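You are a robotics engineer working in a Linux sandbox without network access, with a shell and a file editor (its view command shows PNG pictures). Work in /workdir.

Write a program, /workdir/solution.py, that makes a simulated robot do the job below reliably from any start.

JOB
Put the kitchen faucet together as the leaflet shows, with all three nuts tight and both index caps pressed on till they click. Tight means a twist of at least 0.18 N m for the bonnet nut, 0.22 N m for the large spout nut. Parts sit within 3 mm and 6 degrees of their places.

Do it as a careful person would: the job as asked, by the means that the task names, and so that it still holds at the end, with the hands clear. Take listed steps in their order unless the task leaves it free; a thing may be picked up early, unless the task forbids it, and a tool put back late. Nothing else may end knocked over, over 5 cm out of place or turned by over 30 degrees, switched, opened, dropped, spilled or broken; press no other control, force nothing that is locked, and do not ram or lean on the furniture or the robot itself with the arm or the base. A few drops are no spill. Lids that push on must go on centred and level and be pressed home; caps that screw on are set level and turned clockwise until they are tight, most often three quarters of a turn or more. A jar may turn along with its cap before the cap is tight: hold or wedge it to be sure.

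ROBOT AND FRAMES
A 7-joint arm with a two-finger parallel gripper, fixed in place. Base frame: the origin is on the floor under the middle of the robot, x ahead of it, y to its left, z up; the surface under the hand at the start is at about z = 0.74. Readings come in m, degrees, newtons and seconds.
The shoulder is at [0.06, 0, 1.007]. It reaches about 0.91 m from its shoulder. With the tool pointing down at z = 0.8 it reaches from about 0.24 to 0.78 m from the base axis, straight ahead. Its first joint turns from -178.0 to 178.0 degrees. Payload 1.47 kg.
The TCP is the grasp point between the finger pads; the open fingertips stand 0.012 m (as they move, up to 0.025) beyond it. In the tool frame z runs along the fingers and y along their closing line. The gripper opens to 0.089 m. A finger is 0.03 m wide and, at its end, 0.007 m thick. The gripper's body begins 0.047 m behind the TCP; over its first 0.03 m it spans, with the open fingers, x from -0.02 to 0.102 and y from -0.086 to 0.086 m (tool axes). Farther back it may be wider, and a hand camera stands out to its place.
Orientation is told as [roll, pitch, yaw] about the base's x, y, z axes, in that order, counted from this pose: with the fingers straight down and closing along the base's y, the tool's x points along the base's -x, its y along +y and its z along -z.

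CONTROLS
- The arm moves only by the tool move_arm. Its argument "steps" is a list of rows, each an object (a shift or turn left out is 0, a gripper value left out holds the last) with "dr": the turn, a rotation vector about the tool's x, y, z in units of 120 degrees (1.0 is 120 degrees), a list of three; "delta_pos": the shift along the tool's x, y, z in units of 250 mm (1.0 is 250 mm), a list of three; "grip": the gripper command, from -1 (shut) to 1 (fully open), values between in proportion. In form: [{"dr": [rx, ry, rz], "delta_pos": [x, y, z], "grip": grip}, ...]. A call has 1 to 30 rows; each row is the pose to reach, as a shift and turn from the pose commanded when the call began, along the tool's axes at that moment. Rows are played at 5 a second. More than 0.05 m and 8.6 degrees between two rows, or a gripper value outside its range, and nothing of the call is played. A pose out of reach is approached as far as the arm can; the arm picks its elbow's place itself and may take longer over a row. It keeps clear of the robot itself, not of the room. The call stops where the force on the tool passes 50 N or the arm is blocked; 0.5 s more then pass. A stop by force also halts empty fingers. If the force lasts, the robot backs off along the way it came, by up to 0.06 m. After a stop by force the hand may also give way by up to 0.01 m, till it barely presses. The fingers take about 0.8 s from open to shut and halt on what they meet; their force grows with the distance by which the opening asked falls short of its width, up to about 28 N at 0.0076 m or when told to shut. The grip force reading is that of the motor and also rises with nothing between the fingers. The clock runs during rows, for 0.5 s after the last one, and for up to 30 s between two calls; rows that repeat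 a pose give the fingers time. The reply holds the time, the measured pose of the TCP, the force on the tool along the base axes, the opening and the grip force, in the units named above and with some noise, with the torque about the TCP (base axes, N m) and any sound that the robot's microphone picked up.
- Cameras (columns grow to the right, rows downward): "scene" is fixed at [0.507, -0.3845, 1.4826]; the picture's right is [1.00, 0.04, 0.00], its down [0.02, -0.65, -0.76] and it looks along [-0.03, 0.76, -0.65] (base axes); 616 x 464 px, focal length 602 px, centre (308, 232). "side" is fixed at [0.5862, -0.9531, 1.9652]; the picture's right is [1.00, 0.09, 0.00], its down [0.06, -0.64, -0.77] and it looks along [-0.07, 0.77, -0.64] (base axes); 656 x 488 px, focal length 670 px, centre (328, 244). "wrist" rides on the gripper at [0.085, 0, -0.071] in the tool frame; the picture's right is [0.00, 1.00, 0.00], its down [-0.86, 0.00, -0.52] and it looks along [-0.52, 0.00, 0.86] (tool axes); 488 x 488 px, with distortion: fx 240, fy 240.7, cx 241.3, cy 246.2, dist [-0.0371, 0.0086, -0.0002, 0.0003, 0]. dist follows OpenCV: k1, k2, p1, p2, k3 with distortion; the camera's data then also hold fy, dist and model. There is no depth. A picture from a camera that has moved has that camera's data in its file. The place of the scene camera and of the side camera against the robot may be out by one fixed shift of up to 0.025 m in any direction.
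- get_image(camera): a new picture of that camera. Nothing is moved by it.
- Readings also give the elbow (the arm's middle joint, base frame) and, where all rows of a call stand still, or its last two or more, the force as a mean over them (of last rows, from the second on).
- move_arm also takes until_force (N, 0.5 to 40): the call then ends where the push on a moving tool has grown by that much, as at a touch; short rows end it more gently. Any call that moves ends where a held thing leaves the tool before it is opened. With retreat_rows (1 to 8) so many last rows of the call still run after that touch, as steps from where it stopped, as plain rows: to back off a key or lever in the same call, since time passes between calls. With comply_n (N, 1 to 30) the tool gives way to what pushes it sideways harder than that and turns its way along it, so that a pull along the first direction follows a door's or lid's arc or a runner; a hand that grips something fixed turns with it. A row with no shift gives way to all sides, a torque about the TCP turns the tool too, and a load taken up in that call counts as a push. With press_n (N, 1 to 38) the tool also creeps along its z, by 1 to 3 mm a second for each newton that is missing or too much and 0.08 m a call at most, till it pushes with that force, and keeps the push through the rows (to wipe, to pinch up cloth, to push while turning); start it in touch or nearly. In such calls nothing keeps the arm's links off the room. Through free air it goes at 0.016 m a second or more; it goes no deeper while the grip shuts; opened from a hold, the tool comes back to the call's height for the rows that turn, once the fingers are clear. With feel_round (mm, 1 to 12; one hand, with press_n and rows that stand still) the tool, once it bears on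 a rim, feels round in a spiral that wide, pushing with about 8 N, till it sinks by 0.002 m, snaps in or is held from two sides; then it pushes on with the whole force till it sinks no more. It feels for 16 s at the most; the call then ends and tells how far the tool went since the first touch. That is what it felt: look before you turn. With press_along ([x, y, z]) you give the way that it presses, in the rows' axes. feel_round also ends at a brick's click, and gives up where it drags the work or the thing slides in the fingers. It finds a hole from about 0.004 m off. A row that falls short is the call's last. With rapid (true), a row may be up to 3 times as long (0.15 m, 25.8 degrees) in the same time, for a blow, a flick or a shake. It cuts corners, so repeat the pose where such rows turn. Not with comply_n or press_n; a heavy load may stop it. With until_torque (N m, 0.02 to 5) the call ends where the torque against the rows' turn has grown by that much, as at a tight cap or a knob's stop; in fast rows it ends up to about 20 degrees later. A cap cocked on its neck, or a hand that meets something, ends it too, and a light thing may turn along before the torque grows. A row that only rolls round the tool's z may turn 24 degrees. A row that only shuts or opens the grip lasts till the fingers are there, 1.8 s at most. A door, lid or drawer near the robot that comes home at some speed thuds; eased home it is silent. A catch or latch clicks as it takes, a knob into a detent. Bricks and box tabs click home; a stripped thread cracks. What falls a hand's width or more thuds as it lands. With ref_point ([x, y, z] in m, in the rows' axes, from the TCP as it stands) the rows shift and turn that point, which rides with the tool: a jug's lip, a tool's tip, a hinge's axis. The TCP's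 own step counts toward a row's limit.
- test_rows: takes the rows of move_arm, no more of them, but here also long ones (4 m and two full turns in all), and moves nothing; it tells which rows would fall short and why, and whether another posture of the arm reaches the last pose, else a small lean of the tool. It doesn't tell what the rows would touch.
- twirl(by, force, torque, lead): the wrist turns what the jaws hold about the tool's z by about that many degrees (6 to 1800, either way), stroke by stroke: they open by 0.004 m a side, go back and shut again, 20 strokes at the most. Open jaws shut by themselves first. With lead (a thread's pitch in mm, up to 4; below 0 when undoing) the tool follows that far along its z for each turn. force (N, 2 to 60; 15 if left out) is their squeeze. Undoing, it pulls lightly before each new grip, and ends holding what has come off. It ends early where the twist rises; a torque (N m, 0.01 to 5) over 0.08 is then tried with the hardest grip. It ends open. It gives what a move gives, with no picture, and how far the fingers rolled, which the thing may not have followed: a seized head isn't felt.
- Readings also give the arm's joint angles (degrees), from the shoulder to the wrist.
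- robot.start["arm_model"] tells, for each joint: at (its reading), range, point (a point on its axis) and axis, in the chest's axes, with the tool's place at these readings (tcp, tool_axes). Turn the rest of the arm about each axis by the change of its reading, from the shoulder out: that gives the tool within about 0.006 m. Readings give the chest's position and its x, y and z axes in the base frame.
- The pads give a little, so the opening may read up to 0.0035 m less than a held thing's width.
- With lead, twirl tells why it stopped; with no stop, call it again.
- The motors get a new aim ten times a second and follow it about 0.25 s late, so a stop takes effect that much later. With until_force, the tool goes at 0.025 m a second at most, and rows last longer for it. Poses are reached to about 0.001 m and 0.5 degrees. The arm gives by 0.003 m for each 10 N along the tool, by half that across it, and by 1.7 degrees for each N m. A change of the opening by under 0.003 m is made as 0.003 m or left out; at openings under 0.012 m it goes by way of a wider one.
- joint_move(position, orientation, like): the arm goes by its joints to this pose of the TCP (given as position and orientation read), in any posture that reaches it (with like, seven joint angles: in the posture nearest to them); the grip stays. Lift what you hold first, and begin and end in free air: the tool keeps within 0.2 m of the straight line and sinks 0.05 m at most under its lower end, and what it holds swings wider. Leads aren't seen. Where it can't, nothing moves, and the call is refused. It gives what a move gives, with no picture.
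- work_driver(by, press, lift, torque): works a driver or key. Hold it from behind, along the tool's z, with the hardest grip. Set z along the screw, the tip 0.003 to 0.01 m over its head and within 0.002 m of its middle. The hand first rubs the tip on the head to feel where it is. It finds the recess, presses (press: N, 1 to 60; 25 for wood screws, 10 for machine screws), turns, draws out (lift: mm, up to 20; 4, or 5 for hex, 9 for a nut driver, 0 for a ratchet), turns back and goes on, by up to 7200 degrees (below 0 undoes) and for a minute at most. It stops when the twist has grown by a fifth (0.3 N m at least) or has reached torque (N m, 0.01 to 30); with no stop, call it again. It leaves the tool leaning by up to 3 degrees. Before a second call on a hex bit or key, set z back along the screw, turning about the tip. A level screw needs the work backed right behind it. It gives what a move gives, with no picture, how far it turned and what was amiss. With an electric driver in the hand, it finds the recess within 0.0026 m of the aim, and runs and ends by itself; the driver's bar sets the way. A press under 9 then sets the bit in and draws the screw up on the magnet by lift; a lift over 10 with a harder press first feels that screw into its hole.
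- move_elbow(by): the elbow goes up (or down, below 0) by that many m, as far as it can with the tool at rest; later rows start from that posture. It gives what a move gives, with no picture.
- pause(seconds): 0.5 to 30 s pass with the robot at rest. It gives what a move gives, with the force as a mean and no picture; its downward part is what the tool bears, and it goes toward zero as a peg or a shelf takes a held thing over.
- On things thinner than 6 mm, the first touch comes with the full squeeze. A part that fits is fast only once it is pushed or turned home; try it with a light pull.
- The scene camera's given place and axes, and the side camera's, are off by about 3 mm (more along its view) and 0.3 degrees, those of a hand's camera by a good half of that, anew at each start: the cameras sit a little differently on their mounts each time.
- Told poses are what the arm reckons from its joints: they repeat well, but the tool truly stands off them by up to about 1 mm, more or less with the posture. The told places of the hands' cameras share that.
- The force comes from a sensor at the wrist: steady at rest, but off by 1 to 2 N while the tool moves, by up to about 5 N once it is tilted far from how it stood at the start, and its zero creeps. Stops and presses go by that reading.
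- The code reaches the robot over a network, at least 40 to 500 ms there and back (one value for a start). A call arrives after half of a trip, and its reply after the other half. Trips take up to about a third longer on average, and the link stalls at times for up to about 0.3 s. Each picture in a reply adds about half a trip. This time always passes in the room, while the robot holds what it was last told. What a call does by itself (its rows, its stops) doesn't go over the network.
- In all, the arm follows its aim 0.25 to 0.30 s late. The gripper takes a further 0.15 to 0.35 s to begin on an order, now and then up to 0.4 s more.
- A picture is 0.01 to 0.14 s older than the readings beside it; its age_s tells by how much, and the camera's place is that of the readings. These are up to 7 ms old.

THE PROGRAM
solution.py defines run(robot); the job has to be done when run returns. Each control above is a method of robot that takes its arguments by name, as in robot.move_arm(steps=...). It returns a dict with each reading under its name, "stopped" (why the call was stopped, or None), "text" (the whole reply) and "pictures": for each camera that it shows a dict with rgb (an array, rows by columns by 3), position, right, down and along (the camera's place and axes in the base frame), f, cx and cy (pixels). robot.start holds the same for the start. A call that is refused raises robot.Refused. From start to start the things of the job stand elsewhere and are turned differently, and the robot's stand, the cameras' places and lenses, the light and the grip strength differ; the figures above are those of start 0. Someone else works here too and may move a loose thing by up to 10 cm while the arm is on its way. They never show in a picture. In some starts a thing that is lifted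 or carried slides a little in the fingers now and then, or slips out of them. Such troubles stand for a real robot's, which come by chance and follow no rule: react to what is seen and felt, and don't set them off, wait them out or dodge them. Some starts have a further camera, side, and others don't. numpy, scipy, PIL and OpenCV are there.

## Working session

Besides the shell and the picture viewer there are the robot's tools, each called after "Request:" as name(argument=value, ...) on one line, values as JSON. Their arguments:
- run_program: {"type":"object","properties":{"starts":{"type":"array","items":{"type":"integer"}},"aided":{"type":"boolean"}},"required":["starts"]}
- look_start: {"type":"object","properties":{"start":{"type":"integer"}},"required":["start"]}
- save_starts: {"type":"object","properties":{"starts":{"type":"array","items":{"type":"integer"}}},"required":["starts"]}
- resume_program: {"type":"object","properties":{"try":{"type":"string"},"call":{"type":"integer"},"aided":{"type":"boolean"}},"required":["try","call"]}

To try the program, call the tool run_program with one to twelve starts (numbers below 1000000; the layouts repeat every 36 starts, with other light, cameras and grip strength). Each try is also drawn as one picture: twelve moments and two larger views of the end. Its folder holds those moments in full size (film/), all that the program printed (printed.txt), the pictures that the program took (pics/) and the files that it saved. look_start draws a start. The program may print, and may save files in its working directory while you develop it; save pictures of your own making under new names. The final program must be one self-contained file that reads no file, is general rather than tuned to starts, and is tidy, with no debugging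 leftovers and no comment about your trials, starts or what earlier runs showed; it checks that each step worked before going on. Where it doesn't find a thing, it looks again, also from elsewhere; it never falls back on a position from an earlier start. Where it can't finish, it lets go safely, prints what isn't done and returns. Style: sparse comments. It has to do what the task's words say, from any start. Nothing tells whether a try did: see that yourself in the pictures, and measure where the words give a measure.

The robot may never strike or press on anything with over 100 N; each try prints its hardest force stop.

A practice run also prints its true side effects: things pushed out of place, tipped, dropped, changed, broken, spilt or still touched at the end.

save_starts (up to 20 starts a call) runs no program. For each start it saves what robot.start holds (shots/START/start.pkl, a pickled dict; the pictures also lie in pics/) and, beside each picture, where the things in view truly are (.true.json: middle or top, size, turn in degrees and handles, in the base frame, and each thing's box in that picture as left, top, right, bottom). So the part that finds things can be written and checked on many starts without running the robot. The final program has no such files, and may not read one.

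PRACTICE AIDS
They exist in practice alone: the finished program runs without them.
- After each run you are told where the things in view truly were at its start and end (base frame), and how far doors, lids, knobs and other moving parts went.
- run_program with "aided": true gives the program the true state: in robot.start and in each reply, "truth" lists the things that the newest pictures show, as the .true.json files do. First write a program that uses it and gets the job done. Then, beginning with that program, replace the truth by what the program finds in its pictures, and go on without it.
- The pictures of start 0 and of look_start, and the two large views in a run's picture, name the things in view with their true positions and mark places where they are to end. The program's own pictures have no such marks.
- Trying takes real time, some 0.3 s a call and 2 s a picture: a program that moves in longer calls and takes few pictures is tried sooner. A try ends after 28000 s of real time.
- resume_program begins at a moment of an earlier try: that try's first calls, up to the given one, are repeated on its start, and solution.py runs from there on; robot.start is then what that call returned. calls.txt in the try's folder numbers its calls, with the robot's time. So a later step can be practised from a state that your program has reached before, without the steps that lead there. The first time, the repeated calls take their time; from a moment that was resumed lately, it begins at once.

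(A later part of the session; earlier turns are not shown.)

```bash
cd /workdir && wc -l src/*.py && cat src/a_base.py src/b_shapes.py
```

```text
   86 src/a_base.py
  182 src/b_shapes.py
  205 src/c_vision.py
  168 src/d_space.py
   86 src/e_arm.py
  233 src/f_bench.py
  284 src/g_plan.py
  539 src/h_job.py
 1783 total
"""Assembles the kitchen faucet: cartridges, bushing, nuts, knobs, caps, spout."""
import copy
import functools
import itertools

import cv2
import numpy as np
from scipy.ndimage import map_coordinates, maximum_filter
from scipy.optimize import least_squares
from scipy.spatial.transform import Rotation

UP = np.array([0.0, 0.0, 1.0])
TOOL_AT_ZERO = np.diag([-1.0, 1.0, -1.0])
SHOULDER = np.array([0.06, 0.0, 1.007])
EYE = np.array([0.085, 0.0, -0.0713])
OPEN = 0.089


class Failed(Exception):
    """A step didn't work; it may be tried again."""


def unit(v):
    return v / np.linalg.norm(v, axis=-1, keepdims=True)


def spin(axis, degrees):
    return Rotation.from_rotvec(np.multiply.outer(degrees, axis), degrees=True).as_matrix()


def heading(v):
    return np.degrees(np.arctan2(v[..., 1], v[..., 0]))


def wrap(degrees, period=360):
    return (degrees + period / 2) % period - period / 2


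def lean(axis):
    return np.degrees(np.arccos(np.clip(axis[2], -1, 1)))


def ring(radius, z=0.0, n=36):
    a = np.arange(n) * 2 * np.pi / n
    return np.c_[radius * np.cos(a), radius * np.sin(a), np.full(n, z)]


def hand_axes(azimuth, tilt):
    """Tool axes with the camera toward the azimuth and the fingers tilted the same way."""
    return spin(UP, azimuth) @ np.diag([1.0, -1.0, -1.0]) @ spin([0, 1, 0], tilt)


def tip_reach(width):
    """How far the fingertips stand beyond the TCP."""
    return np.sqrt(0.055 ** 2 - (width / 2 - 0.009) ** 2) - 0.030


class Frame:
    def __init__(self, p, R=np.eye(3)):
        self.p, self.R = np.array(p, float), np.array(R, float)

    def out(self, points):
        return np.asarray(points) @ self.R.T + self.p

    def into(self, points):
        return (np.asarray(points) - self.p) @ self.R

    def __matmul__(self, other):
        return Frame(self.out(other.p), self.R @ other.R)

    def inverse(self):
        return Frame(-self.p @ self.R, self.R.T)

    def shifted(self, by):
        return Frame(self.p + by, self.R)

    def turned(self, rotation, about):
        return Frame(about + rotation @ (self.p - about), rotation @ self.R)

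    @property
    def axis(self):
        return self.R[:, 2]

    @property
    def yaw(self):
        return heading(self.R[:, 0])


# ---------------------------------------------------------------- shapes
# outline(eye) gives the edges seen from a point, as points and steps along them.

def line(a, b, spacing):
    a, b = np.array(a, float), np.array(b, float)
    n = int(np.linalg.norm(b - a) / spacing) + 1
    return np.c_[a + np.outer((np.arange(n) + 0.5) / n, b - a), np.tile((b - a) / n, (n, 1))]


def circle(radius, z):
    n = int(np.clip(radius * 2200, 14, 42))
    points = ring(radius, z, n)
    return np.c_[points, np.cross(UP, points) * 2 * np.pi / n]


class Turned:
    """A part built of layers (top, radius) about its z axis, with its middle at the origin."""

    def __init__(self, name, colour, layers, band, holes=(0, 0), hexagon=False, side_lean=90):
        self.name, self.colour, self.hexagon, self.side_lean = name, colour, hexagon, side_lean
        self.hue = colour if colour in ('red', 'blue') else 'metal'
        self.height = layers[-1][0]
        self.levels = np.array([0] + [top for top, _ in layers]) - self.height / 2
        self.radii = np.array([radius for _, radius in layers])
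        self.radius = self.radii.max() * (1.155 if hexagon else 1)
        self.band, self.band_level = band, self.levels[band:band + 2].mean() * (self.hue != 'metal')
        rims = [circle(r, z) for r, z in zip(holes, self.levels[[0, -1]]) if r]
        for k, radius in enumerate(self.radii):
            for z, beyond in ((self.levels[k], k - 1), (self.levels[k + 1], k + 1)):
                if hexagon and k == 0:
                    corners = ring(self.radius, z, 12)[1::2]
                    rims += [line(a, b, 0.004) for a, b in zip(corners, np.roll(corners, 1, 0))]
                elif not 0 <= beyond < len(layers) or self.radii[beyond] < radius - 0.0005:
                    rims.append(circle(radius, z))
        self.rims = np.concatenate(rims)

    def contains(self, points):
        layer = np.searchsorted(self.levels, points[..., 2])
        out = np.hypot(points[..., 0], points[..., 1])
        if self.hexagon:
            out = np.where(layer == 1, (points @ ring(1, 0, 6).T).max(-1), out)
        return out < np.r_[0, self.radii - 0.0002, 0][layer]

    def shown(self, points, eye):
        steps = np.array([1, 2, 4, 7, 11, 16, 22, 29, 37, 46])[:, None] * 0.001
        return ~self.contains(points[:, None] + unit(eye - points)[:, None] * steps).any(1)

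    def outline(self, eye):
        edges, away = [self.rims], np.hypot(*eye[:2])
        for k, radius in enumerate(self.radii):
            if self.hexagon and k == 0:
                feet = ring(self.radius, 0, 12)[1::2]
            elif away > radius:
                feet = spin(UP, heading(eye) + np.degrees(np.arccos(radius / away)) * np.array([1, -1]))[:, :, 0] * radius
            else:
                continue
            edges += [line(foot + UP * self.levels[k], foot + UP * self.levels[k + 1], 0.004) for foot in feet]
        edges = np.concatenate(edges)
        return edges[self.shown(edges[:, :3], eye)]

    def skin(self, eye, up):
        """Points that face the eye on the surfaces that bear the part's colour, but for metal that mirrors the table."""
        radius, (low, high) = self.radii[self.band], self.levels[self.band:self.band + 2]
        top = self.height / 2 if self.radii[-1] > 0.75 * radius else high
        sides = np.repeat(ring(1, 0, 6), 2, 0) if self.hexagon else ring(1, 0, 12)
        points = np.r_[ring(0.75 * radius, top, 12), ring(0.9 * radius, low, 12), sides * radius + UP * (low + high) / 2]
        normals = np.r_[ring(0, 1, 12), ring(0, -1, 12), sides]
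        rays = unit(eye - points)
        facing = (rays * normals).sum(1)
        mirrored = (2 * facing[:, None] * normals - rays) @ up
        points = points[(facing > 0.3) & (mirrored > (0.2 if self.colour == 'metal' else -2))]
        return points[self.shown(points, eye)]

    def solids(self, frame):
        middles, halves = (self.levels[1:] + self.levels[:-1]) / 2, np.diff(self.levels) / 2
        return [Solid(frame @ Frame(UP * z), r * self.radius / self.radii.max(), h)
                for z, r, h in zip(middles, self.radii, halves)]

    def balls(self):
        scale = self.radius / self.radii.max()
        return np.concatenate([np.c_[ring(r * scale - 0.002, z, 8), np.full(8, 0.003)]
                               for k, r in enumerate(self.radii) for z in self.levels[k:k + 2] + [0.002, -0.002]])

    def drop(self, R):
        """Height of the middle over the lowest point."""
        return -(self.rims[:, :3] @ R[2]).min()


class Block:
    """A box with its origin in the middle of its top."""

    def __init__(self, length, width, height, holes=()):
        self.half, self.holes = np.array([length, width, height]) / 2, holes

    def outline(self, eye):
        corners = np.array([[1, 1, 0], [-1, 1, 0], [-1, -1, 0], [1, -1, 0]]) * self.half
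        edges = [line(a, b, 0.007) for a, b in zip(corners, np.roll(corners, 1, 0))]
        return np.concatenate(edges + [circle(r, 0) + [x, y, 0, 0, 0, 0] for x, y, r in self.holes])

    def solids(self, frame):
        return [Solid(frame @ Frame(-UP * self.half[2]), *self.half)]


class Deck:
    """The faucet's base: origin on top of the middle port, x toward COLD, y toward the back."""
    ports = {'hot': (-0.1016, 0.0141, 0.010), 'middle': (0.0, 0.018, 0.0139), 'cold': (0.1016, 0.0141, 0.010)}
    height = 0.078

    def outline(self, eye):
        return np.concatenate([circle(r, 0) + [x, 0, 0, 0, 0, 0] for x, *radii in self.ports.values() for r in radii])

    def solids(self, frame):
        base = [Solid(frame @ Frame([0, 0, -0.0605]), 0.15, 0.045, 0.0175),
                Solid(frame @ Frame([0, 0, -0.04]), 0.13, 0.028, 0.006),
                Solid(frame @ Frame([0, 0, -0.076]), 0.172, 0.011, 0.003)]
        return base + [Solid(frame @ Frame([x, 0, -0.02]), r, 0.02) for x, r, _ in self.ports.values()]


class Base(Deck):
    """The ports with the edges of the plate and the block under them, which show from afar."""

    def outline(self, eye):
        plate = [line([-0.11, y, -0.034], [0.1, y, -0.034], 0.007) for y in (-0.027, 0.027)]
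        return np.concatenate([super().outline(eye), Block(0.3, 0.09, 0).outline(eye) - [0, 0, 0.045, 0, 0, 0]] + plate)


class Leaflet:
    """The leaning card: origin on the table in the middle of its lower edge."""
    half_width, length, slope = 0.21, 0.318, 57.0

    def outline(self, eye):
        top = spin([1, 0, 0], self.slope) @ [0, self.length, 0]
        side = np.array([self.half_width, 0, 0])
        return np.concatenate([line(-side, side, 0.012), line(top - side, top + side, 0.012),
                               line(side, top + side, 0.008), line(-side, top - side, 0.008)])

    def solids(self, frame):
        sheet = frame @ Frame([0, 0, 0], spin([1, 0, 0], self.slope))
        return [Solid(sheet @ Frame([0, self.length / 2, 0]), self.half_width, self.length / 2, 0.003),
                Solid(frame @ Frame([0, 0.095, 0]), self.half_width, 0.095, 0.002)]


class Spout:
    """The gooseneck: origin under its flange, z up the riser, nozzle toward -y."""
    name, tube, bend, riser, foot, flange = 'spout', 0.0099, 0.055, 0.1175, 0.034, 0.015

    def __init__(self):
        arc = np.linspace(0, np.pi, 22)[1:]
        self.spine = np.r_[np.outer(np.linspace(0.008, self.riser, 15), UP),
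                           np.c_[0 * arc, self.bend * (np.cos(arc) - 1), self.riser + self.bend * np.sin(arc)],
                           np.c_[np.zeros(4), np.full(4, -2 * self.bend), self.riser - 0.008 * np.arange(1, 5)]]

    def outline(self, eye):
        steps = np.gradient(self.spine, axis=0)
        out = unit(np.cross(steps, self.spine - eye)) * self.tube
        rim = circle(self.flange, 0.003)
        return np.r_[np.c_[self.spine + out, steps], np.c_[self.spine - out, steps], rim[rim[:, :2] @ eye[:2] > -0.0005]]

    def solids(self, frame):
        knots = self.spine[[0, 14, 18, 22, 25, 28, 32, 35, 39]]
        return [Solid(frame @ Frame((a + b) / 2, spin([1, 0, 0], np.degrees(np.arctan2(a[1] - b[1], b[2] - a[2])))),
                      self.tube + 0.002 * (a[2] > 0.1), np.linalg.norm(b - a) / 2 + 0.004) for a, b in zip(knots, knots[1:])]

    def balls(self):
        return np.r_[np.c_[self.spine[::2], np.full(20, 0.013)], [[0, 0, 0.004, 0.016], [0, 0, -0.025, 0.011]]]


CARTRIDGE = [(0.027, 0.0088), (0.0355, 0.0129), (0.074, 0.004)]
CAP = [(0.0125, 0.0096), (0.014, 0.0083)]
HOT_CARTRIDGE = Turned('hot cartridge', 'red', CARTRIDGE, 1, side_lean=81)
COLD_CARTRIDGE = Turned('cold cartridge', 'blue', CARTRIDGE, 1, side_lean=81)
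BUSHING = Turned('bushing', 'white', [(0.022, 0.013), (0.032, 0.0169)], 1, (0.0102, 0.0102), side_lean=80)
BONNET_NUT = Turned('bonnet nut', 'metal', [(0.0215, 0.0185), (0.024, 0.0184)], 0, (0.0145, 0.0051), True)
LARGE_NUT = Turned('large nut', 'metal', [(0.0195, 0.0225), (0.022, 0.0223)], 0, (0.0185, 0.0112), True)
KNOB = Turned('knob', 'black', [(0.005, 0.018), (0.0215, 0.0225), (0.024, 0.0205)], 1, (0.0046, 0.0041))
HOT_CAP = Turned('hot cap', 'red', CAP, 0, (0.004, 0))
COLD_CAP = Turned('cold cap', 'blue', CAP, 0, (0.004, 0))
DECK, BASE, LEAFLET, SPOUT = Deck(), Base(), Leaflet(), Spout()
SPOUT_STAND = Block(0.07, 0.07, 0.038, [(0.028, 0.028, 0.003), (-0.028, -0.028, 0.003)])
RACK = Block(0.06, 0.12, 0.025, [(0, 0.03, 0.01), (0, -0.03, 0.01)])
```

```bash
cd /workdir && cat src/h_job.py
```

```text
# ---------------------------------------------------------------- the job

SIGHT = unit(np.array([-0.3, 0, 0.95]))
NUT_TRAVEL, TIGHT, SURELY_TIGHT = 0.005, 0.28, 0.4


class Job:
    def __init__(self, robot):
        self.robot, self.arm = robot, Arm(robot)
        self.rng = np.random.default_rng(0)
        self.mount, self.bench = Frame(np.zeros(3)), None
        self.held, self.in_hand, self.least_width = None, None, 0.0
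        self.todo = list(STEPS)

    @property
    def plan(self):
        return Planner(self.bench)

    # ------------------------------------------------------------ moving

    def space(self, floor, width=None):
        """Room for the hand and its load; until the table is known, only the air above everything."""
        width = self.arm.width if width is None else width
        if self.bench is None or not self.bench.parts:
            return Space([], width, floor=SHOULDER[2] + 0.008)
        return self.plan.space(width, [self.held], load_of(self.held.shape, self.in_hand) if self.held else None, floor)

    def withdraw(self, height=CRUISE):
        """Draws the hand up till it and its load are that high over the table."""
        space, pose = self.space(-1), self.arm.pose
        rise = self.bench.level + height - space.lowest(pose)
        if rise > 0.005:
            ends = [moved(pose, UP * rise), way_out(space, pose, rise)[1]]
            self.arm.glide(tool_at(ends[int(space.least(pose, ends[0]) < space.clearance(pose)[0] - 0.002)]), 0.03)

    def travel(self, goal):
        if self.bench:
            self.withdraw()
        self.arm.raise_elbow()
        self.check_hold()
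        path = self.space(CRUISE - 0.012).route(self.arm.pose, goal, self.rng)
        try:
            self.arm.follow(path, 0.5 if self.held else 1)
        finally:
            self.check_hold()

    def stand_tall(self):
        """Rises over everything and takes a posture with the elbow up and the camera outward."""
        self.arm.glide(self.arm.tool.shifted(UP * max(1.13 - self.arm.tool.p[2], 0)), 0.04)
        radial = heading(self.arm.tool.p - SHOULDER)
        self.arm.unwind(pose_of(SHOULDER + spin(UP, radial) @ [0.4, 0, 0.13], radial, 0))

    def open_to(self, width):
        """Sets the fingers if there is room for that here."""
        if abs(self.arm.width - width) > 0.003 and self.space(-1, width).clearance(self.arm.pose, 0)[0] > 0.005:
            self.arm.grip(width)

    # ------------------------------------------------------------ looking

    def view(self):
        view = View(self.arm.picture(), self.arm.tool, self.arm.width)
        view.correct(self.mount)
        return view

    def look(self, target, distance, swing=0, tilt=10):
        """Takes a picture of the target from the free pose nearest to the one asked."""
        radial, poses, costs = heading(target - SHOULDER), [], []
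        for s, t, farther in itertools.product(range(-120, 121, 15), range(0, 51, 10), (1, 1.15, 1.3, 1.6, 2)):
            poses.append(pose_of(target - hand_axes(radial + s, t) @ (SIGHT * distance * farther + EYE), radial + s, t))
            costs.append(abs(s - swing) / 60 + abs(t - tilt) / 30 + 3 * farther)
        poses = np.array(poses)
        costs = np.where(self.space(CRUISE).clearance(poses, 3) > 0.02, costs, np.inf)
        if not np.isfinite(costs.min()):
            return []
        self.travel(poses[costs.argmin()])
        return [self.view()]

    def deck_guesses(self, level):
        """Where the base may be: first by the fixed cameras, then by looking round with the hand."""
        pictures = self.robot.start['pictures']
        views = [View(pictures[name]) for name in ('scene', 'side') if name in pictures]
        guesses = sorted((guess for view in views for guess in brass_triples(view, level)[:2]), key=lambda guess: -guess[0])
        yield from (frame for _, frame in guesses)
        for radial in (30, -10, 70, -50, 110):
            for view in self.look(np.r_[(spin(UP, radial) @ [0.6, 0, 0])[:2], level], 0.4):
                yield from (frame for _, frame in brass_triples(view, level)[:2])

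    def find_deck(self):
        for guess, swing in zip(self.deck_guesses(0.74 + DECK.height), itertools.cycle((0, 40, -40))):
            if not 0.3 < np.linalg.norm(guess.p - SHOULDER) < 0.95:
                continue
            if guess.R[:, 1] @ (guess.p - SHOULDER) < 0:
                guess = guess @ Frame([0, 0, 0], spin(UP, 180))
            views = self.look(guess.p, 0.36, swing)
            turns = [guess @ Frame([0, 0, z], spin(UP, yaw)) for yaw in range(-5, 6) for z in (-0.012, 0, 0.012)]
            deck = refine(BASE, search(BASE, turns, views, 0.054, 0.002), views, freedoms(0.01, 0.01, 0.01, yaw=3))
            if agreement(BASE, deck, views)[0] > 0.53:
                return deck, views
        raise Failed('the faucet base was not found')

    def overview(self, deck, shift=0.0):
        stations = [(-0.28, -0.12, 0, 10), (-0.3, 0.06, 0, 20), (-0.16, 0.02, -70, 20), (0, -0.13, 0, 10),
                    (0.28, -0.12, 0, 10), (0.3, 0.07, 0, 25), (0.16, 0.02, 70, 20)]
        return [view for x, y, swing, tilt in stations
                for view in self.look(deck.out([x + shift, y + shift, -DECK.height]), 0.4, swing, tilt)]

    def study_table(self):
        self.stand_tall()
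        deck, views = self.find_deck()
        for shift in (0.0, 0.05, -0.05):
            views += self.overview(deck, shift)
            deck, self.mount = calibrate(deck, views, self.mount)
            bench = Bench(deck, views)
            if bench.find_fixtures(views):
                bench.parts = [bench.find_spout(views)]
                if bench.parts[0].score > 0.45:
                    break
        else:
            raise Failed('the leaflet, the blocks or the spout were not found')
        self.bench = bench
        close = [view for x, swing, tilt in ((0.05, 90, 0), (0.05, 0, 0), (-0.05, 0, 0), (-0.05, -90, 0), (0, -60, 40))
                 for view in self.look(deck.out([x, 0, 0]), 0.19, swing, tilt)]
        bench.fixtures[DECK], self.mount = calibrate(deck, views + close, self.mount)
        self.list_parts(views + close)

    def inspect(self, shapes, point):
        """Looks closely from several sides at what rests near a point; None if it is none of the shapes."""
        bench, views = self.bench, []
        self.open_to(OPEN)
        sides = [(-45, 30), (45, 30)]
        while sides:
            views += [bench.unhidden(view) for swing, tilt in sides for view in self.look(point, 0.16, swing, tilt)]
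            best = max((bench.close_reading(shape, point, views) for shape in shapes), key=lambda part: part.score)
            end_on = wrap(heading(best.frame.axis) - heading(point - SHOULDER), 180)
            sides = [(end_on, 50)] if best.lying and len(sides) == 2 and best.score > 0.2 else []
        best.inspected = True
        return best if best.score > 0.28 else None

    def list_parts(self, views):
        bench = self.bench
        for guess in bench.find_parts(views)[:8]:
            alike = [shape for shape in dict.fromkeys(bench.missing()) if shape.hue == guess.shape.hue]
            if alike and bench.has_room(guess):
                part = self.inspect(alike, guess.spot) or guess.score > 0.45 and guess
                if part and part.shape in alike and bench.has_room(part):
                    bench.parts.append(part)

    def survey(self, shift=0.0):
        """Looks over the whole table again."""
        self.withdraw(0.16)
        self.open_to(OPEN)
        views = self.overview(self.bench.deck, shift)
        known = self.bench.fixtures
        self.bench.find_fixtures(views)
        self.bench.fixtures = {**known, **self.bench.fixtures}
        self.list_parts(views)

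    def spot_again(self, part):
        """Refits a part to a new picture; raises if it has been moved, or another part has come near it."""
        bench = self.bench
        views = [bench.unhidden(self.view())]
        if not bench.shows(part, views):
            return
        turns = range(-15, 16, 15) if part.shape.hexagon else [0]
        best = bench.reading(part.shape, [part.frame.turned(spin(UP, yaw), part.frame.p) for yaw in turns], views, 0.0072)
        if best.score < 0.18:
            raise Failed(f'the {part.shape.name} is not where it was')
        part.frame = best.frame
        loose = [other for other in bench.parts if other.loose]
        for colour, spot in bench.spots(views, 0.45):
            known = any(np.linalg.norm((spot - other.frame.p)[:2]) < other.shape.radius + 0.022 for other in loose)
            shapes = dict.fromkeys(other.shape for other in loose if other.shape.hue == colour)
            if shapes and not known and np.linalg.norm(spot - part.spot) < 0.08:
                if bench.best_reading(shapes, spot, views, [UPRIGHT]).score > 0.6:
                    raise Failed('a part has been moved')

    def still_there(self, part):
        """Checks from close by that the part lies where the hand is going, and refines its place."""
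        views = [self.bench.unhidden(self.view())]
        if self.bench.shows(part, views):
            best = self.bench.reading(part.shape, [part.frame], views, 0)
            if np.linalg.norm(best.frame.p - part.frame.p) > 0.006 or best.score < 0.14:
                raise Failed(f'the {part.shape.name} is not under the fingers')
            part.frame = best.frame

    # ------------------------------------------------------------ handling

    def pick(self, part, port):
        """Takes a loose part and returns the grasp."""
        arm = self.arm
        if not part.inspected and (part.way != UPRIGHT or part.shape in self.bench.fallen):
            seen = self.inspect([part.shape], part.spot)
            if seen is None:
                raise Failed(f'the {part.shape.name} is not where it was')
            part.frame = seen.frame
        part.inspected = False
        for attempt in range(4):
            grasp = self.plan.grasp(part, port)
            if grasp is None:
                raise Failed(f'the {part.shape.name} cannot be gripped where it lies')
            near = np.linalg.norm(grasp.above[:3] - arm.tool.p) < 0.012 and np.abs(grasp.above - arm.pose)[3:].max() < 12
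            if attempt and near:
                break
            self.open_to(grasp.opening)
            self.travel(grasp.above)
            if attempt < 3:
                self.spot_again(part)
        if abs(arm.width - grasp.opening) > 0.002:
            arm.grip(grasp.opening)
        arm.glide(tool_at(grasp.above))
        top = part.frame.p[2] + part.shape.drop(part.frame.R * [[1], [-1], [-1]])
        clear = (top + 0.012 - self.space(-1).lowest(grasp.pose)) / (grasp.above - grasp.pose)[2]
        arm.glide(tool_at(grasp.pose + (grasp.above - grasp.pose) * min(clear, 0.9)), until_force=6)
        if not arm.stopped:
            self.still_there(part)
            arm.glide(tool_at(grasp.pose), until_force=5)
        if arm.stopped and np.linalg.norm(arm.tool.p - grasp.pose[:3]) > 0.003:
            self.bench.blocked.append(grasp.pose)
            raise Failed(f'the fingers met something on the way to the {part.shape.name}')
        if not arm.stopped:
            arm.glide(tool_at(grasp.pose))
        self.still_there(part)
        self.take(part, grasp.closed)
        arm.glide(tool_at(grasp.above))
        self.check_hold()
        return grasp

    def take(self, part, width):
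        arm, opening = self.arm, self.arm.width
        arm.grip(0)
        least, most = width - 0.0035, width + 0.003
        if part.shape is not SPOUT and part.shape.hexagon:
            least, most = 2 * part.shape.radii[0] - 0.0035, 2 * part.shape.radius + 0.002
        if not least < arm.width < most:
            arm.grip(opening)
            raise Failed(f'the {part.shape.name} was not gripped properly')
        self.held, self.in_hand, self.least_width = part, gripped(arm.tool, part.frame), least - 0.001

    def check_hold(self):
        arm, part = self.arm, self.held
        if part and (arm.width < self.least_width or 'left the tool' in (arm.stopped or '')):
            arm.rest()
            arm.rest()
            if arm.width < 0.003:
                self.held, part.frame = None, None
                self.bench.fallen.add(part.shape)
                raise Failed(f'the {part.shape.name} slipped out of the fingers')
            if arm.width < self.least_width:
                self.least_width = 0.003
                raise Failed(f'the {part.shape.name} has shifted in the fingers')

    def load_has_slid(self):
        """Looks whether the load has slid or swung between the pads, and if so notes how it is held now."""
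        shape, views, tool = self.held.shape, [self.view()], self.arm.tool
        frame, pads = tool @ self.in_hand, tool.out([0, 0, tip_reach(self.arm.width) - 0.012])
        slides = np.arange(0, 0.03 if shape is SPOUT else 0.016, 0.001)
        trials = [frame.turned(spin(tool.R[:, 1], swing), pads).shifted(-UP * slide) for swing in range(-15, 16, 3) for slide in slides]
        best = max(trials, key=lambda trial: agreement(shape, trial, views)[0])
        play = np.c_[tool.R.T[:2] * 0.0007, np.zeros((2, 3))]
        before, after = (agreement(shape, refine(shape, trial, views, play, (2, 1.5)), views)[0] for trial in (frame, best))
        if after > before + 0.2:
            self.in_hand = tool.inverse() @ best
        return after > before + 0.2

    def release(self, slack):
        """Lets go without load."""
        arm = self.arm
        if arm.force[2] > 3:
            arm.press(1, 8, comply_n=1)
        self.held.frame, self.held = arm.tool @ self.in_hand, None
        arm.grip(arm.width + slack)

    def set_down(self, final_slant):
        """Rests the held part on a clear bit of the table."""
        arm, place = self.arm, self.plan.resting_place(self.held, self.in_hand, final_slant)
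        if place is None:
            raise Failed(f'there is no room to set the {self.held.shape.name} down')
        self.travel(moved(place[0], UP * CRUISE))
        arm.glide(tool_at(moved(place[0], UP * 0.02)), until_force=6)
        arm.glide(tool_at(moved(place[0], UP * -0.004)), until_force=2.5)
        self.release(0.024)
        self.withdraw()

    def hover(self, find_seat, height):
        """Brings the load over its place; returns the tool's frame for when it is seated."""
        for _ in range(3):
            seat = find_seat()
            self.travel(moved(seat, UP * height))
            if not self.load_has_slid():
                return tool_at(seat)
        raise Failed(f'the {self.held.shape.name} keeps sliding in the fingers')

    def insert(self, port):
        """Seats the held part on its port and lets go."""
        part, fit = self.held, FITS[self.held.shape]

        def find_seat():
            place = self.plan.port_pose(part, self.in_hand, port)
            if place is None:
                raise Failed(f'the {part.shape.name} cannot be brought to its port')
            return place[0]

        travel = fit.entry - fit.seat
        self.sink(self.hover(find_seat, travel + 0.015), travel, fit.push)
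        if part.shape.hexagon:
            self.arm.press(fit.push, 8, comply_n=1.5)
        self.release(0.016)
        part.port, part.frame = port, self.plan.seated(part.shape, port, self.arm.pose[3] + 90).frame
        self.withdraw(DECK.height + max(fit.entry, fit.seat + part.shape.height) + 0.014)

    def sink(self, seat, travel, push):
        """Lowers the tool to a frame, feeling for the hole if the load bears on a rim."""
        arm = self.arm

        def short():
            self.check_hold()
            if np.linalg.norm((arm.tool.p - seat.p)[:2]) > 0.008:
                raise Failed(f'the {self.held.shape.name} slid off its place')
            return arm.tool.p[2] - seat.p[2]

        for spiral in (3, 5):
            arm.glide(seat.shifted(UP * (travel + 0.004)), until_force=6)
            arm.glide(seat.shifted(UP * -0.002), until_force=2.5)
            before, caught = np.inf, False
            while 0.002 < short() < before - 0.0015:
                before = short()
                arm.press(push, feel_round=spiral)
                caught = bool(arm.stopped)
                if short() > 0.002 and (caught or short() < travel - 0.002):
                    arm.press(push, 20, comply_n=1.5)
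            # A load that has slid down in the fingers bottoms out early.
            if short() < (min(0.012, 0.6 * travel) if caught else 0.003):
                return
            arm.glide(arm.tool.shifted(UP * (travel + 0.012 - short())), 0.005, comply_n=1.5)
        raise Failed(f'the {self.held.shape.name} did not go into its place')

    def press_home(self, part):
        """Presses on the part's top with the fingertips and checks its height, and a cap's click."""
        arm, fit = self.arm, FITS[part.shape]
        pose = self.plan.over_port(part.port, fit.seat + part.shape.height, fit.probe, range(0, 360, 15),
                                   lambda tilt: (-0.0145 * (tilt > 0), 0))
        self.withdraw(DECK.height + fit.entry + part.shape.height + 0.005 if fit is CAP_FIT else CRUISE)
        arm.grip(fit.probe)
        self.travel(moved(pose, UP * 0.03))
        arm.glide(tool_at(moved(pose, UP * 0.008)), until_force=6)
        arm.glide(tool_at(moved(pose, UP * -0.004)), until_force=3)
        for force in (16, 26, 38, 46):
            if force < 40:
                arm.press(force, 14, comply_n=2)
            else:
                arm.glide(arm.tool.shifted(UP * -0.0025), 0.0005)
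            proud = arm.tool.p[2] - pose[2]
            caught = fit is not CAP_FIT or any('snap' in sound or 'click' in sound for sound in arm.sounds)
            if proud < -0.004 or proud < 0.001 and force >= fit.push and caught:
                break
        arm.glide(tool_at(moved(pose, UP * 0.035)))
        if proud < -0.004:
            part.port = None
        if not (-0.004 < proud < 0.002 and caught):
            raise Failed(f'the {part.shape.name} is not home')

    def twist(self, centre, rest):
        """The steady torque that the hand bears about an upright axis, counted from a reading at rest."""
        readings = []
        for _ in range(4):
            self.arm.rest()
            readings.append((self.arm.torque + np.cross(self.arm.tool.p - centre, self.arm.force - rest[0]))[2] - rest[1])
        return np.mean(readings)

    def pull_tight(self, centre, rest):
        """Turns on by small steps while the twist builds up; returns whether the nut is tight."""
        arm, width, twists = self.arm, self.arm.width, []
        for _ in range(14):
            arm.play([arm.tool.turned(spin(UP, -2), centre)] * 2)
            twists.append(self.twist(centre, rest))
            steady = np.mean(twists[-2:])
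            if len(twists) >= 4 and (steady > SURELY_TIGHT or steady < 0.08 or arm.width > width + 0.001):
                break
        arm.play([arm.tool.turned(spin(UP, 0.5), centre)])
        return np.convolve(twists, [0.5, 0.5]).max() > TIGHT

    def tighten(self, part):
        """Screws a nut down in strokes of one flat, until it bears the twist."""
        arm, fit, centre = self.arm, FITS[part.shape], self.bench.port(part.port)
        opening = fit.width + 0.02
        pose = self.plan.over_port(part.port, fit.seat - NUT_TRAVEL + fit.hold + 0.002, opening, part.frame.yaw + np.arange(30, 390, 60),
                                   lambda tilt: pad_spot((tilt, fit.hold - 0.002)), 90)
        start = tool_at(pose).shifted(-tool_at(pose).axis * (tip_reach(fit.width) - tip_reach(opening)))
        arm.grip(opening)
        self.travel(moved(pose, UP * 0.06))
        arm.glide(start, until_force=6)
        if arm.stopped:
            raise Failed(f'the fingers met the {part.shape.name}')
        arm.glide(start)
        arm.rest()
        rest, begin = (arm.force, arm.torque[2]), 0.0
        for _ in range(36):
            arm.grip(0)
            if not fit.width - 0.004 < arm.width < 2 * part.shape.radius + 0.002:
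                arm.grip(opening)
                part.port = None
                raise Failed(f'the {part.shape.name} is not on its port')
            on_flats = arm.width < fit.width + 0.0025
            if on_flats:
                arm.turn(centre, 60 - begin, until_torque=0.15)
            tight = on_flats and bool(arm.stopped) and self.pull_tight(centre, rest)
            reached = np.degrees(Rotation.from_matrix(start.R @ arm.tool.R.T).as_rotvec()[2])
            part.turned += reached - begin
            part.frame = part.frame.turned(spin(UP, begin - reached), centre)
            arm.grip(opening)
            if tight:
                break
            begin = (reached + 20 * (not on_flats) + 4) % 60 - 4
            arm.turn(centre, begin - reached)
            arm.glide(start.turned(spin(UP, -begin), centre))
        else:
            raise Failed(f'the {part.shape.name} does not get tight')
        part.frame = part.frame.shifted(-UP * NUT_TRAVEL)
        self.withdraw(DECK.height + 0.066)
        if part.turned < 360:
            raise Failed(f'the {part.shape.name} jammed')

    # ------------------------------------------------------------ the spout

    def see_spout(self, spout):
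        target = spout.frame.out([0, -0.03, 0.08])
        views = self.look(target, 0.26, -25, 25) + self.look(target, 0.26, 25, 35)
        fits = [refine(SPOUT, spout.frame @ Frame([0, 0, 0], spin(UP, yaw)), views, freedoms(0.0005, 0.0005, 0.002, 1, 1, 5), (6, 4, 3, 2))
                for yaw in (0, -5, 5, -10, 10, -20, 20)]
        spout.frame = max(fits, key=lambda frame: agreement(SPOUT, frame, views)[0])
        if agreement(SPOUT, spout.frame, views)[0] < 0.4:
            raise Failed('the spout is not where it was')

    def fit_spout(self):
        """Moves the spout from its stand to the middle port and turns it till it points to the front."""
        arm, bench = self.arm, self.bench
        spout = next(part for part in bench.parts if part.shape is SPOUT)
        seated = Frame(bench.port('middle') + UP * SPOUT_SEAT, bench.deck.R)
        for _ in range(4):
            self.open_to(0.05)
            self.see_spout(spout)
            if np.linalg.norm(spout.frame.p - seated.p) < 0.003 and abs(wrap(spout.frame.yaw - seated.yaw)) < 2.5:
                return
            hold = self.plan.spout_hold(spout, seated)
            grip, seat = spout.frame @ hold, seated @ hold
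            self.travel(pose_near(grip.shifted(-0.075 * grip.axis)))
            arm.grip(0.05)
            arm.glide(grip, until_force=6)
            if arm.stopped:
                raise Failed('the fingers met the spout')
            arm.glide(grip)
            self.take(spout, 0.02)
            if spout.port:
                arm.glide(seat, comply_n=2)
            else:
                arm.glide(arm.tool.shifted(spout.frame.axis * (SPOUT.foot + 0.012)), 0.005, comply_n=1)
                self.check_hold()
                self.load_has_slid()
                self.sink(self.hover(lambda: pose_near(seated @ self.in_hand.inverse()), SPOUT.foot + 0.02), SPOUT.foot, 12)
            arm.press(16, 12, comply_n=1.5)
            self.release(0.03)
            spout.port, spout.frame = 'middle', seated @ Frame([0, 0, 0], spin([1, 0, 0], 2.5))
            arm.glide(arm.tool.shifted(-0.075 * arm.tool.axis))
        raise Failed('the spout does not sit straight')

    # ------------------------------------------------------------ the steps

    def clear_ways(self):
        """Moves out any part that the growing faucet would shut in."""
        for shift in (0.04, -0.04):
            if self.bench.missing():
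                self.survey(shift)
        for part in [part for part in self.bench.parts if part.loose]:
            if self.plan.gets_shut_in(part):
                self.set_down(self.pick(part, None).final_slant)

    def assemble(self, shape, port):
        if shape is SPOUT:
            return self.fit_spout()
        part = next((part for part in self.bench.parts if (part.shape, part.port) == (shape, port)), None)
        if part is None:
            loose = [part for part in self.bench.parts if part.shape is shape and part.loose]
            if not loose:
                raise Failed(f'the {shape.name} was not found')
            part = min(loose, key=lambda part: np.linalg.norm(part.frame.p - self.bench.port(port)))
            for _ in range(5):
                final_slant = self.pick(part, port).final_slant
                if final_slant is None:
                    break
                self.set_down(final_slant)
            else:
                raise Failed(f'the {shape.name} could not be turned upright')
            self.arm.sounds.clear()
            self.insert(port)
        if shape.hexagon:
            self.tighten(part)
        else:
            self.press_home(part)

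    def recover(self, attempt):
        """Frees the hand and looks at everything anew."""
        self.arm.rest()
        if self.held:
            self.set_down(0)
        self.withdraw(0.16)
        if attempt or self.arm.joints[5] < 0:
            self.stand_tall()
        self.survey(0.04 * ((attempt + 1) % 3 - 1))

    def persist(self, action, tries):
        """Does the action, recovering between tries; returns whether it worked."""
        for attempt in range(tries):
            try:
                if attempt:
                    self.recover(attempt - 1)
                action()
                return True
            except (Failed, self.robot.Refused) as trouble:
                print(f'Trouble: {trouble}.')
        return False

    def run(self):
        self.study_table()
        self.persist(self.clear_ways, 4)
        while self.todo:
            if not self.persist(lambda: self.assemble(*self.todo[0]), 8):
                raise Failed('too many tries')
            self.todo.pop(0)
        self.stand_tall()


def run(robot):
    job = Job(robot)
    try:
        job.run()
    except Failed as trouble:
        print(f'Stopped: {trouble}. Not done: ' + ', '.join(f'{shape.name} ({port})' for shape, port in job.todo))
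```

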